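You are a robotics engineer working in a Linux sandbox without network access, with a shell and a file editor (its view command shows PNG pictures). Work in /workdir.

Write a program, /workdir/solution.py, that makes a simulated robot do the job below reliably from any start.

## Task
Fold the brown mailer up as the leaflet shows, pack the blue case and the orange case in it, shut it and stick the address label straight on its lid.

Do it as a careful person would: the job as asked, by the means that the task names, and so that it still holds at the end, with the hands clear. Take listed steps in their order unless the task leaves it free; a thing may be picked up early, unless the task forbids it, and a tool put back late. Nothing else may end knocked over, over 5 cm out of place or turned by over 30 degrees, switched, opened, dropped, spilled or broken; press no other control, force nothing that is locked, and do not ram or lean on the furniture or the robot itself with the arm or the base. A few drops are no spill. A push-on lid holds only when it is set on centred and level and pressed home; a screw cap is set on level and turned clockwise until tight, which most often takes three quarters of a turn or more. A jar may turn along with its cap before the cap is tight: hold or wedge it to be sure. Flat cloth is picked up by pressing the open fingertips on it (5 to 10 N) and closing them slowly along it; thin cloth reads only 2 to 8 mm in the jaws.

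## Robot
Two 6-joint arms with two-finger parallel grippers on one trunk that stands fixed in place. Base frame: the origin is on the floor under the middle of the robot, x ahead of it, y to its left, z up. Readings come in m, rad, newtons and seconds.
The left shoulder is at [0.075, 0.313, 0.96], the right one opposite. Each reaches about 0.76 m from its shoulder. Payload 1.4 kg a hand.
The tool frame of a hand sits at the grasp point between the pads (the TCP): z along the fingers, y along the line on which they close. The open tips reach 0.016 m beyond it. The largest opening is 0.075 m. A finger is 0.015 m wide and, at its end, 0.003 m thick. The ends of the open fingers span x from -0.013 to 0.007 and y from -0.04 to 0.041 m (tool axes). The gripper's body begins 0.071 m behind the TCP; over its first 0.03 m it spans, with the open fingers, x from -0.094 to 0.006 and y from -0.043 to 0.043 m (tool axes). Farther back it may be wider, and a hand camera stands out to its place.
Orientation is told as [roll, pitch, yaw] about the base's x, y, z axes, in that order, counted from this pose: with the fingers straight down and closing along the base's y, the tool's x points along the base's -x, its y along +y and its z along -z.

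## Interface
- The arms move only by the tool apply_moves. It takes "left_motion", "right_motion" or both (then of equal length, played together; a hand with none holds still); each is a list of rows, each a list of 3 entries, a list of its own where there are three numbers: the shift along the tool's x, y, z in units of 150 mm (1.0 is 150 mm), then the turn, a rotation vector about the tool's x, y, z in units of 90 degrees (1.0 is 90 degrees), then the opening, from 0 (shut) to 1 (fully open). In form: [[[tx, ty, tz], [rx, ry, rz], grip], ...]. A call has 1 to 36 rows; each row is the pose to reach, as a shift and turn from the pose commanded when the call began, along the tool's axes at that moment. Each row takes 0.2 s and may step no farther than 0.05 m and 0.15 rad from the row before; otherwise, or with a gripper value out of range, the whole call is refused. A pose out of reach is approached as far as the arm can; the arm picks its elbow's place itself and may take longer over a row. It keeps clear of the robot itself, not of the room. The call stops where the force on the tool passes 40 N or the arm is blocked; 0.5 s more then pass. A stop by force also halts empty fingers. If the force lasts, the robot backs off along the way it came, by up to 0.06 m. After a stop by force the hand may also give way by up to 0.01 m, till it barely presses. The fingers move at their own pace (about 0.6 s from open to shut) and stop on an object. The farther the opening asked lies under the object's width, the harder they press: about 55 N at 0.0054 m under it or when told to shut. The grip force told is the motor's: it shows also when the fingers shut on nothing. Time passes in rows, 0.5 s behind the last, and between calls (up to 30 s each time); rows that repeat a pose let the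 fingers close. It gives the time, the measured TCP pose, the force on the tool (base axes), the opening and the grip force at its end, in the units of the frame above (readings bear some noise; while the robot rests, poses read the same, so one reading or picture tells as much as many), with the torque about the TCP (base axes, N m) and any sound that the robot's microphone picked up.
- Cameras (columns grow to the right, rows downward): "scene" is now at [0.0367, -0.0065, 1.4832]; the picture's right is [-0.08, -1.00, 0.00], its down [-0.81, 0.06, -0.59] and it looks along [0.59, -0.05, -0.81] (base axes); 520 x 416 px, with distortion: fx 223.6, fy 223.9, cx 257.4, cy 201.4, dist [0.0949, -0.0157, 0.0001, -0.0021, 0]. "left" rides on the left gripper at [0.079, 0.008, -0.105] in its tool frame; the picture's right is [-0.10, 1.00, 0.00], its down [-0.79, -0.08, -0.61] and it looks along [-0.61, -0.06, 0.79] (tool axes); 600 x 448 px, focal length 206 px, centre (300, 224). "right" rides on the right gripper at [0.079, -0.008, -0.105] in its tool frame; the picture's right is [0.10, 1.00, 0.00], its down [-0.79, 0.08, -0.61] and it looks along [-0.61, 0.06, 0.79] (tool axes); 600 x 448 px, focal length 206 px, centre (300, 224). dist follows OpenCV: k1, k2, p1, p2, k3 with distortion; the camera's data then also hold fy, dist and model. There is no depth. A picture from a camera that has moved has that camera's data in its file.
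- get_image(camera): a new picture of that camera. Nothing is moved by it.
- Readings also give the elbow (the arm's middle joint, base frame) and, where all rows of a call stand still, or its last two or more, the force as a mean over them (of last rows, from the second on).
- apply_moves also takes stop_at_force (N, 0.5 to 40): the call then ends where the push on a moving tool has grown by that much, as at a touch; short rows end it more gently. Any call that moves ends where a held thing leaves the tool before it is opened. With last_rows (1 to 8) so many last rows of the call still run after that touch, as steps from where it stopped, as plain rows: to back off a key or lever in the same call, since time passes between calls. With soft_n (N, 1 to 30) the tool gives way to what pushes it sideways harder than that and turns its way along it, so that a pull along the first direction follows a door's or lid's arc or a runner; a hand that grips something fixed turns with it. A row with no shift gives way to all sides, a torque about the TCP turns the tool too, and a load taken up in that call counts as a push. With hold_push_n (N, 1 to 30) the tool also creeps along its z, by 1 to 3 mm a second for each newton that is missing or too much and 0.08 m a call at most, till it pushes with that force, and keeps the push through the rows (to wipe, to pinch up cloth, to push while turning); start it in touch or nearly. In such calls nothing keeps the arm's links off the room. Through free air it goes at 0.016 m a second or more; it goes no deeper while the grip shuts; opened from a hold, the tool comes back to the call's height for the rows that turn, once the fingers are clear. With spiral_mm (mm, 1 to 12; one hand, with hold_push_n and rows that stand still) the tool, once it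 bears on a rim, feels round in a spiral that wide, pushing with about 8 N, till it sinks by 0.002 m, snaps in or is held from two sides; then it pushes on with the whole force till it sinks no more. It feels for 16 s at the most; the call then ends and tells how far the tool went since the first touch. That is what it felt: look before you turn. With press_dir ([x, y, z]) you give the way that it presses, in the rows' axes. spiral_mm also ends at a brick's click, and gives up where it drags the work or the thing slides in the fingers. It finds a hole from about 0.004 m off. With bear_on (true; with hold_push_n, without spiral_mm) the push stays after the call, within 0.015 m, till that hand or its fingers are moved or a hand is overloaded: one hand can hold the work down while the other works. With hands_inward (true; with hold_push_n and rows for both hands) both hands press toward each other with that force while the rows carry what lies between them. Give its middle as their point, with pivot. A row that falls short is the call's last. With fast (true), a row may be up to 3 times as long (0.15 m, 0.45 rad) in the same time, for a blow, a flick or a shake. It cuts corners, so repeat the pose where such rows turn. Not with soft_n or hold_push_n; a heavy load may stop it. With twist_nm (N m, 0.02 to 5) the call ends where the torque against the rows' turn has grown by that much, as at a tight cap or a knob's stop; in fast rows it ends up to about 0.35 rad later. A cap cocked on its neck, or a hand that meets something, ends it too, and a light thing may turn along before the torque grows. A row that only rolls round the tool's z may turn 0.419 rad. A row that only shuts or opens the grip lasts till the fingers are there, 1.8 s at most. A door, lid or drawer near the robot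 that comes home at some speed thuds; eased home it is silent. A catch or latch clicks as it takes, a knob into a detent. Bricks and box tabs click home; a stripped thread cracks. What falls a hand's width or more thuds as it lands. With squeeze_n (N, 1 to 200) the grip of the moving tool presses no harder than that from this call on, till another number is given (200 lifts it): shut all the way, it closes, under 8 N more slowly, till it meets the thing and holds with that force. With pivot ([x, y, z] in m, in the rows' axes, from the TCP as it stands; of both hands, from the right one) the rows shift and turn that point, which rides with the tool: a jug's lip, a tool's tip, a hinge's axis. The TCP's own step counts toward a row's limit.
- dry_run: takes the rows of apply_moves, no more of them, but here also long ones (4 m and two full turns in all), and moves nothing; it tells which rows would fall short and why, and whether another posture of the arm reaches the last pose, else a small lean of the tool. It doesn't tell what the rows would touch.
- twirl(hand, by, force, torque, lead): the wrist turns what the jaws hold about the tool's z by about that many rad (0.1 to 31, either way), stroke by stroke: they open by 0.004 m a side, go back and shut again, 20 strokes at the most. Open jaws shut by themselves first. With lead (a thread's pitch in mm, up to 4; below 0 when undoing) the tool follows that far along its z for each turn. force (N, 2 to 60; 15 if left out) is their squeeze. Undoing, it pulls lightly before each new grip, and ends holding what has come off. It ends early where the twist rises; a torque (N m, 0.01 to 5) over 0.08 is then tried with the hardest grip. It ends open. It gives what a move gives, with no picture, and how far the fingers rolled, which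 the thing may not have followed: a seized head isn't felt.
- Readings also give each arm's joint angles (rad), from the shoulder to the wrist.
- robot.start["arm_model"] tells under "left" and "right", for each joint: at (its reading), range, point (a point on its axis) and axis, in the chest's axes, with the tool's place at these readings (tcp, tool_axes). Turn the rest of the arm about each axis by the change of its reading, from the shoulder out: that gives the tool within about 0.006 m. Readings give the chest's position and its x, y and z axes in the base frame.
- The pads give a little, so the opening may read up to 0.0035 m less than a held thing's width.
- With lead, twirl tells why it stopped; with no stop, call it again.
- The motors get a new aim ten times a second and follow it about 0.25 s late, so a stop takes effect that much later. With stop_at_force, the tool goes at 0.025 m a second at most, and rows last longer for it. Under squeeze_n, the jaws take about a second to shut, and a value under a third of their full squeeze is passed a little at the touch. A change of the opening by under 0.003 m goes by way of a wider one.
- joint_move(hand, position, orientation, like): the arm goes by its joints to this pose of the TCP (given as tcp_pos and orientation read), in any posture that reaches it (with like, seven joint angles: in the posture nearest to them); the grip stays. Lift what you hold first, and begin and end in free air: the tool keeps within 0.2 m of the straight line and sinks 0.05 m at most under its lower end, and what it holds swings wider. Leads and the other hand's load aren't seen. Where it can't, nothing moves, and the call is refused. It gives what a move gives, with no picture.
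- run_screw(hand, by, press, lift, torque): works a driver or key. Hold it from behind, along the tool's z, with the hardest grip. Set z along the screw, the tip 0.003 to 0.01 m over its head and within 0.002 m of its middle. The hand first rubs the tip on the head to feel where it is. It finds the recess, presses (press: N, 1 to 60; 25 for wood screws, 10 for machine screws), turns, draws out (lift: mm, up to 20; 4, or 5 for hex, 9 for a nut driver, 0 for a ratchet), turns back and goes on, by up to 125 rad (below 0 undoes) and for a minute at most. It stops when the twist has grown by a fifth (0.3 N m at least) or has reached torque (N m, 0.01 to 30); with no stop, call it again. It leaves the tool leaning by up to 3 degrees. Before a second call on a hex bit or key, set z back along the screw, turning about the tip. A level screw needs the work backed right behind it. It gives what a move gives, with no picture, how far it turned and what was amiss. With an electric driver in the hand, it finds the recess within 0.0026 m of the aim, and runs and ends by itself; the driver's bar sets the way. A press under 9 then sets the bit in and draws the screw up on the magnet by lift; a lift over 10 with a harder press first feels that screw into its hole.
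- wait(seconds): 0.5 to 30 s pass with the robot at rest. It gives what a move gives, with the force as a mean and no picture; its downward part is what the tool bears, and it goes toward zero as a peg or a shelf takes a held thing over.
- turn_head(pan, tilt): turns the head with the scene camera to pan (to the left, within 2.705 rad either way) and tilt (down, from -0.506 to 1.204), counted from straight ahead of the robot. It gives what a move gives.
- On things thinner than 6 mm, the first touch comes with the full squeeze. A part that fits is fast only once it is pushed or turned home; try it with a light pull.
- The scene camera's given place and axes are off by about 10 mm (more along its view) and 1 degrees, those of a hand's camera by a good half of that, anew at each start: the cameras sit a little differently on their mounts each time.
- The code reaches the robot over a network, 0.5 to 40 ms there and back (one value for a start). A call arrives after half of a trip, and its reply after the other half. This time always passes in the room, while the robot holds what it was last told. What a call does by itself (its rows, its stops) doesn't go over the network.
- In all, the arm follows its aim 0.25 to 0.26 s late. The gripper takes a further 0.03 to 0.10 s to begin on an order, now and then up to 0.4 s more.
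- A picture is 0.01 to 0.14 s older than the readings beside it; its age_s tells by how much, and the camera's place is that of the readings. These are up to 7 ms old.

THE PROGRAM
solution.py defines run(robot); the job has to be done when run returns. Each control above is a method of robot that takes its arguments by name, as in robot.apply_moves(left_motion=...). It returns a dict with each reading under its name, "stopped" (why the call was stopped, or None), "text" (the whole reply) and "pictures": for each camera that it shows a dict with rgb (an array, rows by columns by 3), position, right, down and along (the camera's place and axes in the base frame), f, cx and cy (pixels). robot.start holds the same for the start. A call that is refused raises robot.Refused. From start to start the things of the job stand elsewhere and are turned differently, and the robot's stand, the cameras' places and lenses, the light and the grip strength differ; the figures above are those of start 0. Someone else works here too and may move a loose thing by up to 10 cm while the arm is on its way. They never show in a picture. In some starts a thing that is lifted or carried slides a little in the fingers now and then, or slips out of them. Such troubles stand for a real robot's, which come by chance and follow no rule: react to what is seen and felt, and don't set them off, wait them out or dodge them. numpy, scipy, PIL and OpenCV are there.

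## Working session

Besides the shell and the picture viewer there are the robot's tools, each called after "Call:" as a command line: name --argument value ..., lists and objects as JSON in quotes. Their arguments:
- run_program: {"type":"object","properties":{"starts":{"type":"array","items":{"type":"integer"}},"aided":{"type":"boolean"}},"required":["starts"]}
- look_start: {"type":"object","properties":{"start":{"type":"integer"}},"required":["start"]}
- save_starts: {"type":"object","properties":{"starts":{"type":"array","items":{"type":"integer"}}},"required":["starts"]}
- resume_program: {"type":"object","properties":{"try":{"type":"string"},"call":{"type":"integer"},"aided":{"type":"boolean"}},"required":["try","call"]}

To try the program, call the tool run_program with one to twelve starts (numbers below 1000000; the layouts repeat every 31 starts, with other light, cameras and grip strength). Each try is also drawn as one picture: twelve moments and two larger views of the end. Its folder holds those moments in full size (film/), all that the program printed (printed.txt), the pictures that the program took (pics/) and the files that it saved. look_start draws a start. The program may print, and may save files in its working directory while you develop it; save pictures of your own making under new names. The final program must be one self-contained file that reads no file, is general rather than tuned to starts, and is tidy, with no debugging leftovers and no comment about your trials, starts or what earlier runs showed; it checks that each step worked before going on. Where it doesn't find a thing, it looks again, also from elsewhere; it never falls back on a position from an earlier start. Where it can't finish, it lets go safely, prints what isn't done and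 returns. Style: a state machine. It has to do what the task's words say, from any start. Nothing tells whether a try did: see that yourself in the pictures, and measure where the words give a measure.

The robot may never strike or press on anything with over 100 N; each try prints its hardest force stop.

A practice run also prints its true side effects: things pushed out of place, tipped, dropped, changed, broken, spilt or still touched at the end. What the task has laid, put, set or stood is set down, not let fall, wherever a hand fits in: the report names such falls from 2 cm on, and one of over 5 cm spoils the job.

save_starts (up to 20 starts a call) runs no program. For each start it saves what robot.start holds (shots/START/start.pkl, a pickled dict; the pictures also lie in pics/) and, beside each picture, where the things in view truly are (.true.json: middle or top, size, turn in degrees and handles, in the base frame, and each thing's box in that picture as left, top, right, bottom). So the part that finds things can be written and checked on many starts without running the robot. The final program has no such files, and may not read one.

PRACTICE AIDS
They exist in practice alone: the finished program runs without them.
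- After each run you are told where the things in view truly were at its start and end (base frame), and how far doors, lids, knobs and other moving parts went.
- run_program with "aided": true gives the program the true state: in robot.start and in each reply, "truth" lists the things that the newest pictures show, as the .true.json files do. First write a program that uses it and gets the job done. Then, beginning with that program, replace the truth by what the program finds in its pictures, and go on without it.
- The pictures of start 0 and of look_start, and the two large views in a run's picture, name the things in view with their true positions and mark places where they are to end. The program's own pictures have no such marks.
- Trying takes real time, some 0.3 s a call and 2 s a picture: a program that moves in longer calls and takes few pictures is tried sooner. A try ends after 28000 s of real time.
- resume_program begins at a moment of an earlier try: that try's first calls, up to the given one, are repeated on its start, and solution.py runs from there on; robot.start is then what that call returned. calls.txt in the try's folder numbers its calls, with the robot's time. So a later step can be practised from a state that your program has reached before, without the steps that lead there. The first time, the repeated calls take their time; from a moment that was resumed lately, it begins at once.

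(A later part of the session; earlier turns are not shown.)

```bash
        if abs(v - SEEN.get(k, 0)) > 2.5 or (force and abs(v) > 3): SEEN[k] = v; out.append('%s %.0f' % (short(k), v))
    return ' '.join(out)
def dev_off(m):
    t = TRUTH.get('brown mailer')
    if not t or not m: return ''
    R, c = m.frames['floor']; d = (np.array(t['centre']) - (c + R[:, 2] * .0012)) @ rot_z(m['yaw'] * DEG) * 1000
    return 'm %.0f %.0f %.0f' % tuple(d) + (' %.0fd' % wrap(t['yaw'] - m['yaw'], 360) if t['tilt'] < 60 else '') + (' t%d' % t['tilt'] if t['tilt'] else '')
LAST = {}
def dev_reply(rig, reply):
    CLOCK[0] = reply.get('time', CLOCK[0]); dev_truth(reply); LAST['n'] = LAST.get('n', 0) + 1
    for l in reply['text'].split('\\n'):
        if l and (':' not in l or any(k in l for k in ('reach', 'sound', 'heard', 'click', 'stop'))) and 'so far' not in l: note('   >>', l[:200])
def dev_moved(rig, paths, ok):
    names = [f.name for f in traceback.extract_stack() if f.name not in ('run', 'run_both', 'move', 'dev_moved', 'work', '<module>', '<lambda>')]
    m = getattr(rig, 'mailer', None); folds = dev_folds()
    if not m or ('go' in names and not folds and ok) or 'calibrate' in names: return
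    o = ['  .' + names[-1][:10]]
    for h in paths:
        a = rig[h]; Z = rot_z(m['yaw'] * DEG); w = paths[h][-1]
        o.append('%s(%.0f %.0f %.0f) lag(%.0f %.0f %.0f) g%.1f' % (h[0], *((a.tip() - m.middle * [1, 1, 0] - EZ * TABLE) @ Z * 1000), *((a.tip() - w.tip) @ Z * 1000), a.gap * 1000))
    note(*o, folds, '|', dev_off(m))
def dev_fit(cell, fit, free):
    T = true_folds(); m = fit.thing
    note('  fit n%d/%.2f' % (fit.count, fit.share), dev_off(m), *['%s %.0f(%s)' % (short(k), m[k] * (1000 if k in 'xyz' else 1), '%.0f' % T[k] if k in T else '') for k in free or {} if k not in ('x', 'y', 'yaw')])
STOP = []
class Halt(Exception): pass
def dev_state(cell, state):
    note('STATE', state, 'at', cell.mailer, dev_folds(True)); dev_save('at_%s' % state, freeze(cell.__dict__) | {'_time': cell.reply['time']})
    if state in STOP: raise Halt()
def dev_run(robot, stop=(), state=None, path=None):
    STOP.extend(stop); job = Job(robot); dev_truth(robot.start)
    if path:
        d = thaw(pickle.load(open(path, 'rb'))); job.__dict__.update(d); dev_truth(robot.start)
        for a in job.arms.values(): a.update(robot.start) if 'left_tcp_pos' in robot.start else None
    try: job.work(*[state] * bool(state)); note('DONE', dev_folds(True))
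    except Halt: note('HALT')
    except Exception as e: note('FAIL', repr(e), [(f.name, f.lineno) for f in traceback.extract_tb(e.__traceback__)][2:], dev_folds(True))
    return job
'''+s[b:]
open('/workdir/dev/hooks.py','w').write(s)
s=open('/workdir/src/b_rig.py').read()
s=s.replace('''            if not self._play(rows[first:first + 36], options):
                return False
''','''            if not self._play(rows[first:first + 36], options):
                dev_moved(self, paths, False)  #DEV
                return False
        dev_moved(self, paths, True)  #DEV
''')
open('/workdir/src/b_rig.py','w').write(s)
E
cat > dev/fake.py <<'E'
# kinematic smoke test: no physics, no perception.  usage: fake.py RUNDIR/at_STATE.pkl | shot number
import sys; sys.path.insert(0,'/workdir/dev')
from lib import *
os.makedirs('/tmp/fake',exist_ok=True); os.chdir('/tmp/fake')
class Fake:
    class Refused(Exception): pass
    def __init__(s): s.start=pickle.load(open('/workdir/shots/13/start.pkl','rb')); s.r=dict(s.start,text='',stopped=None); s.t=0
    def apply_moves(s,**k):
        s.r=dict(s.r)
        for h in HANDS:
            if h+'_motion' in k:
                rows=k[h+'_motion']; assert len(rows)<=36; t,r,g=rows[-1]; p,R=job[h].told
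                s.r[h+'_tcp_pos']=p+R@t*0.15; s.r[h+'_orientation']=Rotation.from_matrix(R@rot(np.array(r)*np.pi/2)@DOWN).as_euler('xyz')
                names=[f.name for f in traceback.extract_stack()]
                if g>0: s.r[h+'_finger_gap']=g*.075
                elif 'squeeze_n' in k: s.r[h+'_finger_gap']=.044 if 'take_case' in names else .009 if {'roll_side','take_side','swap_hands'}&set(names) else .0023
                elif job[h].goal.grip>0: s.r[h+'_finger_gap']=0.
                if 'roll_side' in names: job.clicks+=1
        s.t+=0.2*len(rows)+0.5; s.r['time']=s.t; return s.r
    def turn_head(s,**k): return s.r
    def wait(s,seconds): s.t+=seconds; return s.r
f=Fake(); job=Job(f); job.__dict__.update(thaw(pickle.load(open(sys.argv[1],'rb'))))
for h in HANDS:
    f.r[h+'_tcp_pos']=job[h].read[0]; f.r[h+'_orientation']=Rotation.from_matrix(job[h].read[1]@DOWN).as_euler('xyz'); f.r[h+'_finger_gap']=job[h].gap
Job.look=lambda s,camera='scene':None; Job.measure=lambda s,*a,**k:s.mailer; Job.spot_case=lambda s,n:None; Job.check_case=lambda s,n,c:c; Job.find_case=lambda s,*a:None
Job.find_label=lambda s,v:None
def mg(s,*a): pass
Job.measure_grasp=mg
_Fit=Fit
class Fit(_Fit):
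    def __init__(s,t,*a): s.thing=t; s.count=99; s.share=1; s.spread={}
def dev_moved(rig,paths,ok):
    names=[f.name for f in traceback.extract_stack() if f.name not in ('run','run_both','move','dev_moved','work','<module>')]
    for h,path in paths.items():
        sp=rig.space(h,but=('mailer',)); G=[sp.gaps(w) for w in path]; n,g=min(((n,g) for x in G for n,g in x.items() if n!='table'),key=lambda a:a[1])
        if g<0.003: note('   tight',names[-1],h,n,'%.0f'%(g*1000))
def dev_state(cell,state): note('STATE',state,'cpu %.0f'%time.process_time()) if V else None
V=len(sys.argv)>3
if not V:
    _note=note
    def note(*a):
        if a[0].strip() in('tight','FAIL','DONE') or (a[0]=='axes' and int(a[3].split()[1])<5): _note(*a)
if not job.__dict__.get('stations'):
    for name in STATIONS: job.choose_station(name,but=CASES)
try: job.work(sys.argv[2]); note('DONE','cpu %.0f'%time.process_time())
except Exception as e: note('FAIL',repr(e),[(f.name,f.lineno) for f in traceback.extract_tb(e.__traceback__)][2:])
E
python dev/fake.py /workdir/runs/078_start5/cal.pkl clear_cases v 2>&1 | cut -c1-200
```

```text
   0 station scoop <x 390 y 40 yaw -70> room 10
   0 station handover <x 455 y 130 yaw -48> room -4
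   0 station raising <x 395 y 60 yaw -56> room 22
   0 station creasing <x 385 y 153 yaw -150> room 22
   0 station left <x 432 y -10 yaw -78> room 22
   0 station right <x 440 y 140 yaw -85> room 22
   0 station closing <x 430 y 60 yaw -90> room 22
   0 STATE clear_cases at <x 481 yaw 100 y -25> 
   0 FAIL TypeError("can't multiply sequence by non-int of type 'numpy.bool'") [('clear_cases', 1627), ('work_balls', 1313), ('slide_path', 1293)]
```

```bash
cd /workdir; ls; ls src dev; wc -l src/*.py dev/*.py; cat mk.sh; cat l
```

```text
__pycache__
dev
l
mk.sh
my
old
pics
runs
shots
solution.py
src
start0
dev:
base0.py
cal.py
cal2.py
crop.py
fake.py
hooks.py
kin0.py
lay.py
lib.py
opt.py
show.py
stiff.py
t1.py
t2.py
t3.py
t4.py
t5.py
t6.py
t7.py
t8.py
t9.py
view.py
x.py

src:
a_geom.py
b_rig.py
c_model.py
d_plan.py
e_see.py
f_cell.py
g_poses.py
h_layout.py
i_skills.py
j_job.py
   106 src/a_geom.py
   165 src/b_rig.py
   163 src/c_model.py
   112 src/d_plan.py
   267 src/e_see.py
   222 src/f_cell.py
   132 src/g_poses.py
   179 src/h_layout.py
   247 src/i_skills.py
   408 src/j_job.py
    81 dev/base0.py
    28 dev/cal.py
    13 dev/cal2.py
    13 dev/crop.py
    46 dev/fake.py
    91 dev/hooks.py
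    25 dev/kin0.py
    11 dev/lay.py
    27 dev/lib.py
    10 dev/opt.py
    20 dev/show.py
    16 dev/stiff.py
    21 dev/t1.py
    64 dev/t2.py
    34 dev/t3.py
    34 dev/t4.py
    14 dev/t5.py
    37 dev/t6.py
    13 dev/t7.py
    18 dev/t8.py
    13 dev/t9.py
    43 dev/view.py
   558 dev/x.py
  3231 total
#!/bin/bash
# development build: library + hooks + stdin
cd /workdir; cat - > /tmp/exp.py; cat src/[a-y]_*.py dev/hooks.py /tmp/exp.py > solution.py; python -c "compile(open('solution.py').read(),'s','exec')"
#!/bin/bash
cat $(ls -d /workdir/runs/*|tail -1)/log.txt | sed -E 's/ (l|r)(be|fe|i|o|t) [0-9]+//g' | cut -c1-240; tail -1 $(ls -d /workdir/runs/*|tail -1)/calls.txt
```

```bash
cd /workdir; cat src/a_geom.py src/b_rig.py
```

```text
from functools import cached_property

import cv2
import numpy as np
from scipy.ndimage import gaussian_filter1d
from scipy.optimize import least_squares
from scipy.sparse.csgraph import dijkstra
from scipy.spatial.transform import Rotation

# ---------------------------------------------------------------- geometry

TABLE = 0.74
HANDS = ("left", "right")
SIDE = {"left": 1, "right": -1}
OTHER = {"left": "right", "right": "left"}
DOWN = np.diag([-1.0, 1.0, -1.0])
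EX, EY, EZ = np.eye(3)
DEG = np.pi / 180


def rot_x(a):
    c, s = np.cos(a), np.sin(a)
    return np.array([[1, 0, 0], [0, c, -s], [0, s, c]])


def rot_y(a):
    c, s = np.cos(a), np.sin(a)
    return np.array([[c, 0, s], [0, 1, 0], [-s, 0, c]])


def rot_z(a):
    c, s = np.cos(a), np.sin(a)
    return np.array([[c, -s, 0], [s, c, 0], [0, 0, 1]])


def rot(vector):
    return cv2.Rodrigues(np.asarray(vector, float))[0]


def rotvec(R):
    return Rotation.from_matrix(R).as_rotvec()


def unit(v):
    v = np.asarray(v, float)
    return v / np.linalg.norm(v)


def wrap(a, period=2 * np.pi):
    return (a + period / 2) % period - period / 2


def aim(fingers, camera_side):
    """Tool axes with the fingers along one direction and the camera toward another."""
    z = unit(fingers)
    y = unit(np.cross(z, camera_side))
    return np.array([np.cross(y, z), y, z]).T


# ---------------------------------------------------------------- arm kinematics

Q_LOW = np.array([-2.583, -1.536, 0.45, -1.536, 0.035, -2.059])
Q_HIGH = np.array([3.019, 2.059, 3.054, 1.536, 3.107, 2.059])
UPPER, FORE, FORE_BEND = 0.264, np.hypot(0.245, 0.06), np.arctan2(0.06, 0.245)
WRIST = np.array([0.044, 0, 0.1663])
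SAG = np.outer([0, 0.002, 0.0017, 0.006, 0.007, 0.008], [10, 8, 4, 4, 8]) * (np.arange(6)[:, None] < [2, 3, 3, 4, 6])


def shoulder(hand):
    return np.array([0.06, 0.3 * SIDE[hand], 0.96])


def joints_for(hand, p, R):
    """Joint angles that give a tool pose, or come nearest to it."""
    s = SIDE[hand]
    w = p - R @ WRIST - shoulder(hand)
    pan = np.arctan2(w[1], w[0])
    M = rot_z(-pan) @ R @ DOWN
    pitch, lean, roll = np.arctan2(M[0, 2], M[2, 2]), -np.arcsin(M[1, 2]), np.arctan2(M[1, 0], M[1, 1])
    r, z = np.hypot(w[0], w[1]) - 0.02 + 0.074 * np.sin(pitch), w[2] + 0.074 * np.cos(pitch)
    bend = np.arccos(np.clip((r * r + z * z - UPPER ** 2 - FORE ** 2) / (2 * UPPER * FORE), -1, 1))
    q2 = np.arctan2(r, z) - np.arctan2(FORE * np.sin(bend), UPPER + FORE * np.cos(bend))
    q3 = bend + FORE_BEND
    return np.array([-s * pan, q2, q3, pitch - q2 - q3 + np.pi, np.pi / 2 + s * lean, s * roll])


def chain(hand, q):
    """Tool position and axes at some joint angles, with a point on each joint's axis and its direction."""
    s = SIDE[hand]
    R = rot_z(-s * q[0])
    points, axes = [shoulder(hand), shoulder(hand) + R @ [0.02, 0, 0]], [-s * EZ] + [R[:, 1]] * 3
    for angle, link in ((q[1], [0, 0, UPPER]), (q[2] - np.pi / 2, [0.245, 0, 0.06]), (q[3] - np.pi / 2, [0, 0, -0.074])):
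        R = R @ rot_y(angle)
        points.append(points[-1] + R @ link)
    axes.append(s * R[:, 0])
    R = R @ rot_x(s * (q[4] - np.pi / 2)) @ rot_z(s * q[5])
    axes.append(s * R[:, 2])
    return points[-1] + R @ DOWN @ WRIST, R @ DOWN, np.array(points + points[-1:]), np.array(axes)


def sagged(hand, q):
    """Joint angles as the arm's own weight bends them."""
    p, R, points, axes = chain(hand, q)
    masses = np.array([(points[1] + points[2]) / 2, (points[2] + points[3]) / 2, points[3], points[4], p - R @ [0.04, 0, 0.11]])
    arms = masses[None] - points[:, None]
    return q + np.sum(SAG * (axes[:, None, 1] * arms[..., 0] - axes[:, None, 0] * arms[..., 1]), 1)


# ---------------------------------------------------------------- moving the arms

OPENING = 0.075
TIP = 0.016
STIFFNESS = np.array([80.0, 80.0, 80.0, 11.0, 10.0, 10.0])
FRICTION_LAG = np.array([3.0, 7.5, 6.0, 4.5, 4.5, 4.5]) * 1e-3
USUAL_OFFSETS, USUAL_SHIFT = np.array([0, -0.03, 0.01, 0, 0, 0]), np.array([0.004, 0, -0.001])


class Trouble(Exception):
    """A step could not be done."""


class Way:
    """A waypoint: true tool position and axes, the opening, and the force that the fingertips are to exert."""

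    def __init__(self, p, R, grip, push=(0, 0, 0)):
        self.p, self.R, self.grip, self.push = np.array(p, float), R, grip, np.array(push, float)

    @property
    def tip(self):
        return self.p + self.R[:, 2] * TIP

    def back(self, distance, grip=None):
        """The waypoint drawn back along the fingers, with no push."""
        return self.but(-self.R[:, 2] * distance, grip, (0, 0, 0))

    def but(self, shift=(0, 0, 0), grip=None, push=None):
        return Way(self.p + shift, self.R, self.grip if grip is None else grip, self.push if push is None else push)

    def toward(self, other, t):
        return Way(self.p + (other.p - self.p) * t, self.R @ rot(rotvec(self.R.T @ other.R) * t),
                   self.grip + (other.grip - self.grip) * t, self.push + (other.push - self.push) * t)


def at_tip(point, R, grip=0.0, finger=0, push=(0, 0, 0)):
    """The waypoint that puts the end of a finger (+1, -1; 0 for their middle) at a point."""
    return Way(point - R @ [0, finger * grip * OPENING / 2, TIP], R, grip, push)


class Arm:
    """One arm: what it was last told, and how its readings map to where it truly is."""

    def __init__(self, hand, reply):
        self.hand = hand
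        self.offsets, self.shift = USUAL_OFFSETS, USUAL_SHIFT
        self.mount_p, self.mount_R = np.zeros(3), np.eye(3)
        self.trend = np.zeros(6)
        self.update(reply)
        self.resync(self.gap / OPENING)

    def update(self, reply):
        h = self.hand
        self.read = (np.array(reply[h + "_tcp_pos"], float),
                     Rotation.from_euler("xyz", reply[h + "_orientation"]).as_matrix() @ DOWN)
        self.force = np.array(reply[h + "_wrist_force"], float)
        self.gap = float(reply[h + "_finger_gap"])

    def resync(self, grip):
        self.told = self.read
        self.goal = Way(*self.pose, min(grip, 1.0))
        self.last_q = joints_for(self.hand, *self.read)

    @property
    def pose(self):
        p, R = chain(self.hand, sagged(self.hand, joints_for(self.hand, *self.read)) + self.offsets)[:2]
        return p + self.shift, R

    @property
    def now(self):
        return Way(*self.pose, min(self.gap / OPENING, 1.0))

    def tip(self, finger=0):
        p, R = self.pose
        return p + R @ [0, finger * self.gap / 2, TIP]

    def stiffness(self, way):
        """The force that each metre of lag at the fingertips stands for."""
        p, R, points, axes = chain(self.hand, joints_for(self.hand, way.p, way.R))
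        levers = np.cross(axes, way.tip - points)
        return np.linalg.inv(levers.T @ (levers / STIFFNESS[:, None]))

    def joint_margin(self, way):
        q = joints_for(self.hand, way.p - self.shift, way.R) - self.offsets
        return min((q - Q_LOW).min(), (Q_HIGH - q).min())

    def order(self, way):
        """The pose to command for a waypoint, allowing for the joints' offsets, softness and friction."""
        q = joints_for(self.hand, way.p - self.shift, way.R)
        p, R, points, axes = chain(self.hand, q)
        torque = np.sum(axes * np.cross(p + R[:, 2] * TIP - points, way.push), 1)
        q = 2 * q - sagged(self.hand, q) - self.offsets + torque / STIFFNESS
        self.trend = np.clip(self.trend + (q - self.last_q) / FRICTION_LAG, -1, 1)
        self.last_q = q
        return chain(self.hand, q + self.trend * FRICTION_LAG)[:2]


class Rig:
    """Both arms and the cameras."""

    def __init__(self, robot):
        self.robot = robot
        self.reply = robot.start
        self.clicks = 0
        self.arms = {h: Arm(h, robot.start) for h in HANDS}

    def __getitem__(self, hand):
        return self.arms[hand]

    def take(self, reply):
        self.reply = reply
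        self.clicks += "heard: click" in reply["text"]
        for arm in self.arms.values():
            arm.update(reply)
        dev_reply(self, reply)  #DEV

    def wait(self, seconds):
        self.take(self.robot.wait(seconds=seconds))

    def move(self, paths, step=0.035, turn=0.11, ramp=2.0, rest=0, **options):
        """Lead one or both hands through waypoints, in step with each other. Tells whether they got there."""
        paths = {h: path if isinstance(path, list) else [path] for h, path in paths.items()}
        last = {h: self[h].goal for h in paths}
        ways = []
        for i in range(max(map(len, paths.values()))):
            goal = {h: path[min(i, len(path) - 1)] for h, path in paths.items()}
            n = max(max(np.linalg.norm(goal[h].p - last[h].p) / step, np.linalg.norm(rotvec(last[h].R.T @ goal[h].R)) / turn,
                        np.linalg.norm(goal[h].push - last[h].push) / ramp) for h in paths)
            n = max(1, int(np.ceil(n - 1e-6)))
            ways += [{h: last[h].toward(goal[h], k / n) for h in paths} for k in range(1, n + 1)]
            last = goal
        rows, before = [], {h: Way(*self[h].told, self[h].goal.grip) for h in paths}
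        for way in ways + ways[-1:] * rest:
            row = {h: Way(*self[h].order(way[h]), way[h].grip) for h in paths}
            n = max(max(np.linalg.norm(row[h].p - before[h].p) / 0.049,
                        np.linalg.norm(rotvec(before[h].R.T @ row[h].R)) / 0.148) for h in paths)
            n = max(1, int(np.ceil(n)))
            rows += [{h: before[h].toward(row[h], k / n) for h in paths} for k in range(1, n + 1)]
            before = row
        for first in range(0, len(rows), 36):
            if not self._play(rows[first:first + 36], options):
                dev_moved(self, paths, False)  #DEV
                return False
        dev_moved(self, paths, True)  #DEV
        for h in paths:
            self[h].goal = last[h]
        return True

    def _play(self, rows, options):
        motion = {}
        for h in rows[0]:
            p, R = self[h].told
            motion[h + "_motion"] = [[(R.T @ (row[h].p - p) / 0.15).tolist(), (rotvec(R.T @ row[h].R) / (np.pi / 2)).tolist(),
                                      float(np.clip(row[h].grip, 0, 1))] for row in rows]
        self.take(self.robot.apply_moves(**motion, **options))
        text = self.reply["text"]
        done = self.reply["stopped"] is None and "out of reach" not in text and "robot's body" not in text
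        for h, row in rows[-1].items():
            if done:
                self[h].told = row.p, row.R
            else:
                self[h].resync(row.grip)
        return done
```

```bash
cd /workdir; cat src/c_model.py src/d_plan.py
```

```text
# ---------------------------------------------------------------- shapes of the mailer and the arms

CARD = 0.003
FLOOR_X, FLOOR_Y, EAR_X, WALL = 83.3, 49.4, 80.0, 55.2
LID_X, LID_Y, FLAP_Y = 72.0, 104.7, 200.2


def both_ways(half):
    return half + [(-x, y) for x, y in half[::-1] if x]


def panel_table():
    """Each panel: its parent, a point and the axis of its crease, and its outline in the flat blank (mm)."""
    panels = {
        "floor": (None, (0, FLOOR_Y), -EX, both_ways([(FLOOR_X, -FLOOR_Y), (FLOOR_X, FLOOR_Y)])),
        "front": ("floor", (0, -FLOOR_Y), -EX, both_ways([(0, -93.5), (8, -97), (12, -104), (80, -104), (80, -FLOOR_Y)])),
        "back": ("floor", (0, FLOOR_Y), EX, both_ways([(80, FLOOR_Y), (80, LID_Y)])),
        "lid": ("back", (0, LID_Y), EX, both_ways([(LID_X, LID_Y), (LID_X, FLAP_Y)])),
        "flap": ("lid", (0, FLAP_Y), EX, both_ways([(67.3, FLAP_Y), (67.3, 225), (64.5, 237), (57, 245), (45, 248)]))}
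    ear = [(80, 52.7), (120, 52.7), (124.3, 57), (124.3, 87), (100, 101), (80, 102.5)]
    at_sides = {
        "front ear": ("front", EAR_X, [(x, -y) for x, y in ear[::-1]]),
        "back ear": ("back", EAR_X, ear),
        "outer": ("floor", FLOOR_X, [(FLOOR_X, -51.2), (138.5, -51.2), (138.5, 51.2), (FLOOR_X, 51.2)]),
        "top": ("outer", 138.5, [(138.5, -47), (145, -47), (145, 47), (138.5, 47)]),
        "inner": ("top", 145, [(145, -46.7), (198.3, -44), (198.3, -9), (201, -9), (201, 9), (198.3, 9), (198.3, 44), (145, 46.7)]),
        "wing": ("lid", LID_X, [(72, 107), (80, 108), (90, 113.5), (105, 128.5), (117, 147), (117, 176.5), (72, 193)])}
    for hand in HANDS:
        s = -SIDE[hand]
        for name, (parent, crease, outline) in at_sides.items():
            parent = parent if parent in panels else hand + " " + parent
            panels[hand + " " + name] = (parent, (s * crease, 0), -s * EY, [(s * x, y) for x, y in outline[::s]])
    return {name: (parent, np.array([*point, 500 * CARD]) / 1000, axis, np.array([[x, y, 500 * CARD] for x, y in outline]) / 1000)
            for name, (parent, point, axis, outline) in panels.items()}


PANELS = panel_table()


class Thing:
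    """Something on the table: its place in metres, its turns and folds in degrees. Its own points are in millimetres."""

    def __init__(self, **state):
        self.state = state
        self.middle = np.array([self["x"], self["y"], TABLE + self["z"]])
        self.R = rot_z(self["yaw"] * DEG) @ rot_y(self["roll"] * DEG) @ rot_x(self["pitch"] * DEG)

    def __getitem__(self, name):
        return self.state.get(name, 0.0)

    def but(self, changes=None, **more):
        return type(self)(**self.state | (changes or {}) | more)

    def at(self, x, y, z):
        return self.middle + self.way(x, y, z) / 1000

    def way(self, x, y, z):
        return self.R @ np.array([x, y, z], float)

    def own(self, point):
        return (point - self.middle) @ self.R * 1000

    def placed(self, own, point, yaw):
        """The thing turned to a yaw, with one of its own points at a point of the table."""
        x, y = np.array(point[:2]) - rot_z(yaw * DEG)[:2, :2] @ own / 1000
        return self.but(x=x, y=y, yaw=yaw)

    def toward(self, other, t):
        return self.but(x=self["x"] + (other["x"] - self["x"]) * t, y=self["y"] + (other["y"] - self["y"]) * t,
                        yaw=self["yaw"] + wrap(other["yaw"] - self["yaw"], 360) * t)


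class Block(Thing):
    """A box that stands on its middle point."""
    SIZE = np.zeros(3)

    def slabs(self):
        """The plates that it is made of: their axes, origin, outline in their middle plane and thickness."""
        corners = np.array([(1, -1, 1), (1, 1, 1), (-1, 1, 1), (-1, -1, 1)]) * self.SIZE / 2
        return [(self.R, self.middle, corners, self.SIZE[2])]

    def distance(self, points):
        out = abs((points - self.middle) @ self.R - [0, 0, self.SIZE[2] / 2]) - self.SIZE / 2
        return np.linalg.norm(np.maximum(out, 0), axis=1) + np.minimum(out.max(1), 0)


class Case(Block):
    SIZE = np.array([0.044, 0.078, 0.017])


class Feeder(Block):
    SIZE = np.array([0.12, 0.118, 0.075])


class Label(Block):
    SIZE = np.array([0.05, 0.07, 0.0004])


class Mailer(Thing):
    """The blank with its folds. Its x runs to its right side, its y to the lid. "plate" lifts the floor off the back wall."""

    @cached_property
    def frames(self):
        """For each panel the turn and shift that take it from the flat blank to its place in the room."""
        frames = {None: (self.R, self.middle)}
        for name, (parent, point, axis, _) in PANELS.items():
            R, t = frames[parent]
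            angle = self[name] + (self["plate"] if name in ("floor", "back") else 0)
            turn = rot(axis * angle * DEG)
            frames[name] = R @ turn, t + R @ (point - turn @ point)
        del frames[None]
        return frames

    def slabs(self):
        return [(R, t, PANELS[name][3], CARD) for name, (R, t) in self.frames.items()]

    def on(self, panel, x, y, z=1.5):
        """Where a point of the flat blank is now, and the axes of its panel."""
        R, t = self.frames[panel]
        return R @ [x, y, z] / 1000 + t, R


def polygon_distance(points, outline):
    """Distance of plane points from a polygon, below zero inside it."""
    a, d = outline[None, :, :2], (np.roll(outline, -1, 0) - outline)[None, :, :2]
    w = points[:, None, :2] - a
    t = np.clip(np.sum(w * d, 2) / np.sum(d * d, 2), 0, 1)
    distance = np.linalg.norm(w - t[..., None] * d, axis=2).min(1)
    crossing = ((w[..., 1] < 0) != (w[..., 1] < d[..., 1])) & (w[..., 0] < w[..., 1] * d[..., 0] / (d[..., 1] + 1e-12))
    return np.where(crossing.sum(1) % 2, -distance, distance)


def finger_balls():
    """Balls (x, y, z, radius) that fill one finger, with its pad in the plane y = 0."""
    balls = []
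    for z, flare in ((14.5, -7), (11, -11), (6, -16), (0, -21), (-8, -28), (-18, -37), (-30, -49), (-44, -66), (-60, -90)):
        r = min(1.5 + 0.13 * (14.5 - z), 11)
        balls += [(x, r, z, r) for x in np.linspace(flare + r, 6 - r, 2 + int((6 - flare) / (2 * r + 2)))]
    return np.array(balls + [(x, 11, -78, 13) for x in np.linspace(-81, -7, 4)]) / 1000


FINGER_BALLS = finger_balls()
HAND_BALLS = np.array([(x, y, -86, 16) for x in (-78, -55, -32, -10) for y in (-28, -9, 9, 28)]
                      + [(-44, 0, z, 31) for z in (-112, -135, -160, -185)]
                      + [(x, 0, -105, 12) for x in (0, 20, 40, 60)] + [(82, 0, -115, 27)]) / 1000


def arm_balls(hand, way):
    """Balls that fill an arm at a waypoint."""
    finger = FINGER_BALLS + [0, way.grip * OPENING / 2, 0, 0]
    balls = np.vstack([finger, finger * [1, -1, 1, 1], HAND_BALLS])
    balls[:, :3] = balls[:, :3] @ way.R.T + way.p
    points, axes = chain(hand, joints_for(hand, way.p, way.R))[2:]
    outward = SIDE[hand] * axes[4]
    links = [(*(points[4] + outward * d), 0.033) for d in (0.04, 0.065)] + [(*(points[3] + points[4]) / 2 + outward * 0.035, 0.036)]
    links += [(*(points[3] + (points[2] - points[3]) * t), 0.042 + 0.015 * t) for t in np.linspace(0, 1, 8)]
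    return np.vstack([balls, links])


def gap_between(a, b):
    return (np.linalg.norm(a[:, None, :3] - b[None, :, :3], axis=2) - a[:, 3:] - b[:, 3]).min()


# ---------------------------------------------------------------- finding a way through the room

PARK = {h: Way([0.3, 0.42 * SIDE[h], 1.0], DOWN, 1.0) for h in HANDS}
TRUNK_X, TRUNK_Z = 0.16, 0.87


def best_of(options, gaps_of, enough):
    """Of some (cost, option) pairs the one that gains most: its least gap, up to enough, less its cost. Also that gap."""
    best, gain, room = None, -np.inf, -np.inf
    for cost, option in sorted(options, key=lambda pair: pair[0]):
        if enough - cost <= gain:
            break
        least = enough
        for gap in gaps_of(option):
            least = min(least, gap)
            if least - cost <= gain:
                break
        else:
            best, gain, room = option, least - cost, least
    return best, room


class Space:
    """What one arm has to keep clear of."""

    def __init__(self, arm, blocks, mailer=None, other=None):
        self.arm, self.hand, self.blocks = arm, arm.hand, dict(blocks)
        self.frames = mailer.frames if mailer else {}
        self.other = arm_balls(OTHER[arm.hand], other) if other else None

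    def gaps(self, way):
        """The room that is left at a waypoint, to each thing."""
        balls = arm_balls(self.hand, way)
        points, radius = balls[:, :3], balls[:, 3]
        gaps = {"joints": 0.4 * self.arm.joint_margin(way), "table": (points[:, 2] - radius).min() - TABLE,
                "trunk": (np.maximum(points[:, 0] - TRUNK_X, points[:, 2] - TRUNK_Z) - radius).min() + 0.01}
        for name, block in self.blocks.items():
            gaps[name] = (block.distance(points) - radius).min()
        for name, (R, t) in self.frames.items():
            own = (points - t) @ R
            height = abs(own[:, 2] - CARD / 2)
            near = height - radius < 0.04
            if near.any():
                aside = np.maximum(polygon_distance(own[near], PANELS[name][3]), 0)
                gaps[name] = (np.hypot(aside, height[near]) - radius[near]).min() - CARD / 2
        if self.other is not None:
            gaps["other arm"] = gap_between(balls, self.other) - 0.01
        return gaps

    def gap(self, way, but=()):
        return min(gap for name, gap in self.gaps(way).items() if name not in but)

    def line(self, a, b):
        """Waypoints from one pose to another: straight for the tool when they are close, else for the joints."""
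        qa, qb = joints_for(self.hand, a.p, a.R), joints_for(self.hand, b.p, b.R)
        n = int(max(np.linalg.norm(b.p - a.p) / 0.025, abs(qb - qa).max() / 0.09)) + 1
        steps = np.linspace(0, 1, n + 1)[1:]
        if abs(qb - qa).max() < 0.9 and np.allclose(a.R, b.R):
            return [a.toward(b, t) for t in steps]
        return [Way(*chain(self.hand, qa + (qb - qa) * t)[:2], a.grip + (b.grip - a.grip) * t) for t in steps]

    def route(self, start, goal, margin=0.02):
        """A short clear chain of lines between two poses: by way of poses above and behind them, else of random ones."""
        if self.arm.joint_margin(goal) < -0.02:
            raise Trouble("a pose is out of the %s arm's reach" % self.hand)
        ends = [(end, min(margin, self.gap(end) - 0.002)) for end in (start, goal)]

        def clear(way):
            return self.gap(way) >= min([margin] + [gap + 0.1 * np.linalg.norm(way.p - end.p) for end, gap in ends])

        detours = [end.but(EZ * up - end.R[:, 2] * back + EY * SIDE[self.hand] * out) for end in (start, goal)
                   for up, back, out in ((0.04, 0, 0), (0, 0.05, 0), (0.04, 0.08, 0), (0.1, 0, 0), (0.05, 0.02, 0.1))]
        detours += [Way([x, y * SIDE[self.hand], z], DOWN, goal.grip) for x, y, z in ((0.3, 0.42, 1.0), (0.33, 0.25, 0.95))]
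        nodes, checked = [start, goal], {}
        random = np.random.default_rng(0)
        qa, qb = joints_for(self.hand, start.p, start.R), joints_for(self.hand, goal.p, goal.R)
        for spread in (0.1, 0.2, 0.3, 0.5, 0.7, 0):
            nodes += [way for way in detours if clear(way)]
            ways = self._search(nodes, checked, clear)
            if ways:
                return ways
            detours = [Way(*chain(self.hand, np.clip(qa + (qb - qa) * t + random.normal(0, spread, 6), Q_LOW + 0.08, Q_HIGH - 0.08))[:2],
                           goal.grip) for t in np.clip(random.uniform(-0.3, 1.3, 30), 0, 1)]
        raise Trouble("the %s arm finds no clear way" % self.hand)

    def _search(self, nodes, checked, clear):
        """The shortest way from the first node to the second, testing lines only as they come into question."""
        joints = np.array([joints_for(self.hand, way.p, way.R) for way in nodes]) * [1.5, 1.5, 1.5, 1, 1, 0.4]
        cost = np.linalg.norm(joints[:, None] - joints, axis=2) + 0.2
        for leg in checked:
            if not checked[leg]:
                cost[leg] = np.inf
        for _ in range(120):
            length, before = dijkstra(cost, indices=0, return_predecessors=True)
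            if not np.isfinite(length[1]):
                break
            legs, i = [], 1
            while i:
                legs.insert(0, (before[i], i))
                i = before[i]
            for leg in legs:
                if leg not in checked:
                    ways = self.line(nodes[leg[0]], nodes[leg[1]])
                    order = sorted(range(len(ways)), key=lambda k: (k % 4, k))
                    checked[leg] = ways if all(clear(ways[k]) for k in order) else None
                if not checked[leg]:
                    cost[leg] = np.inf
                    break
            else:
                return [way for leg in legs for way in checked[leg]]
```

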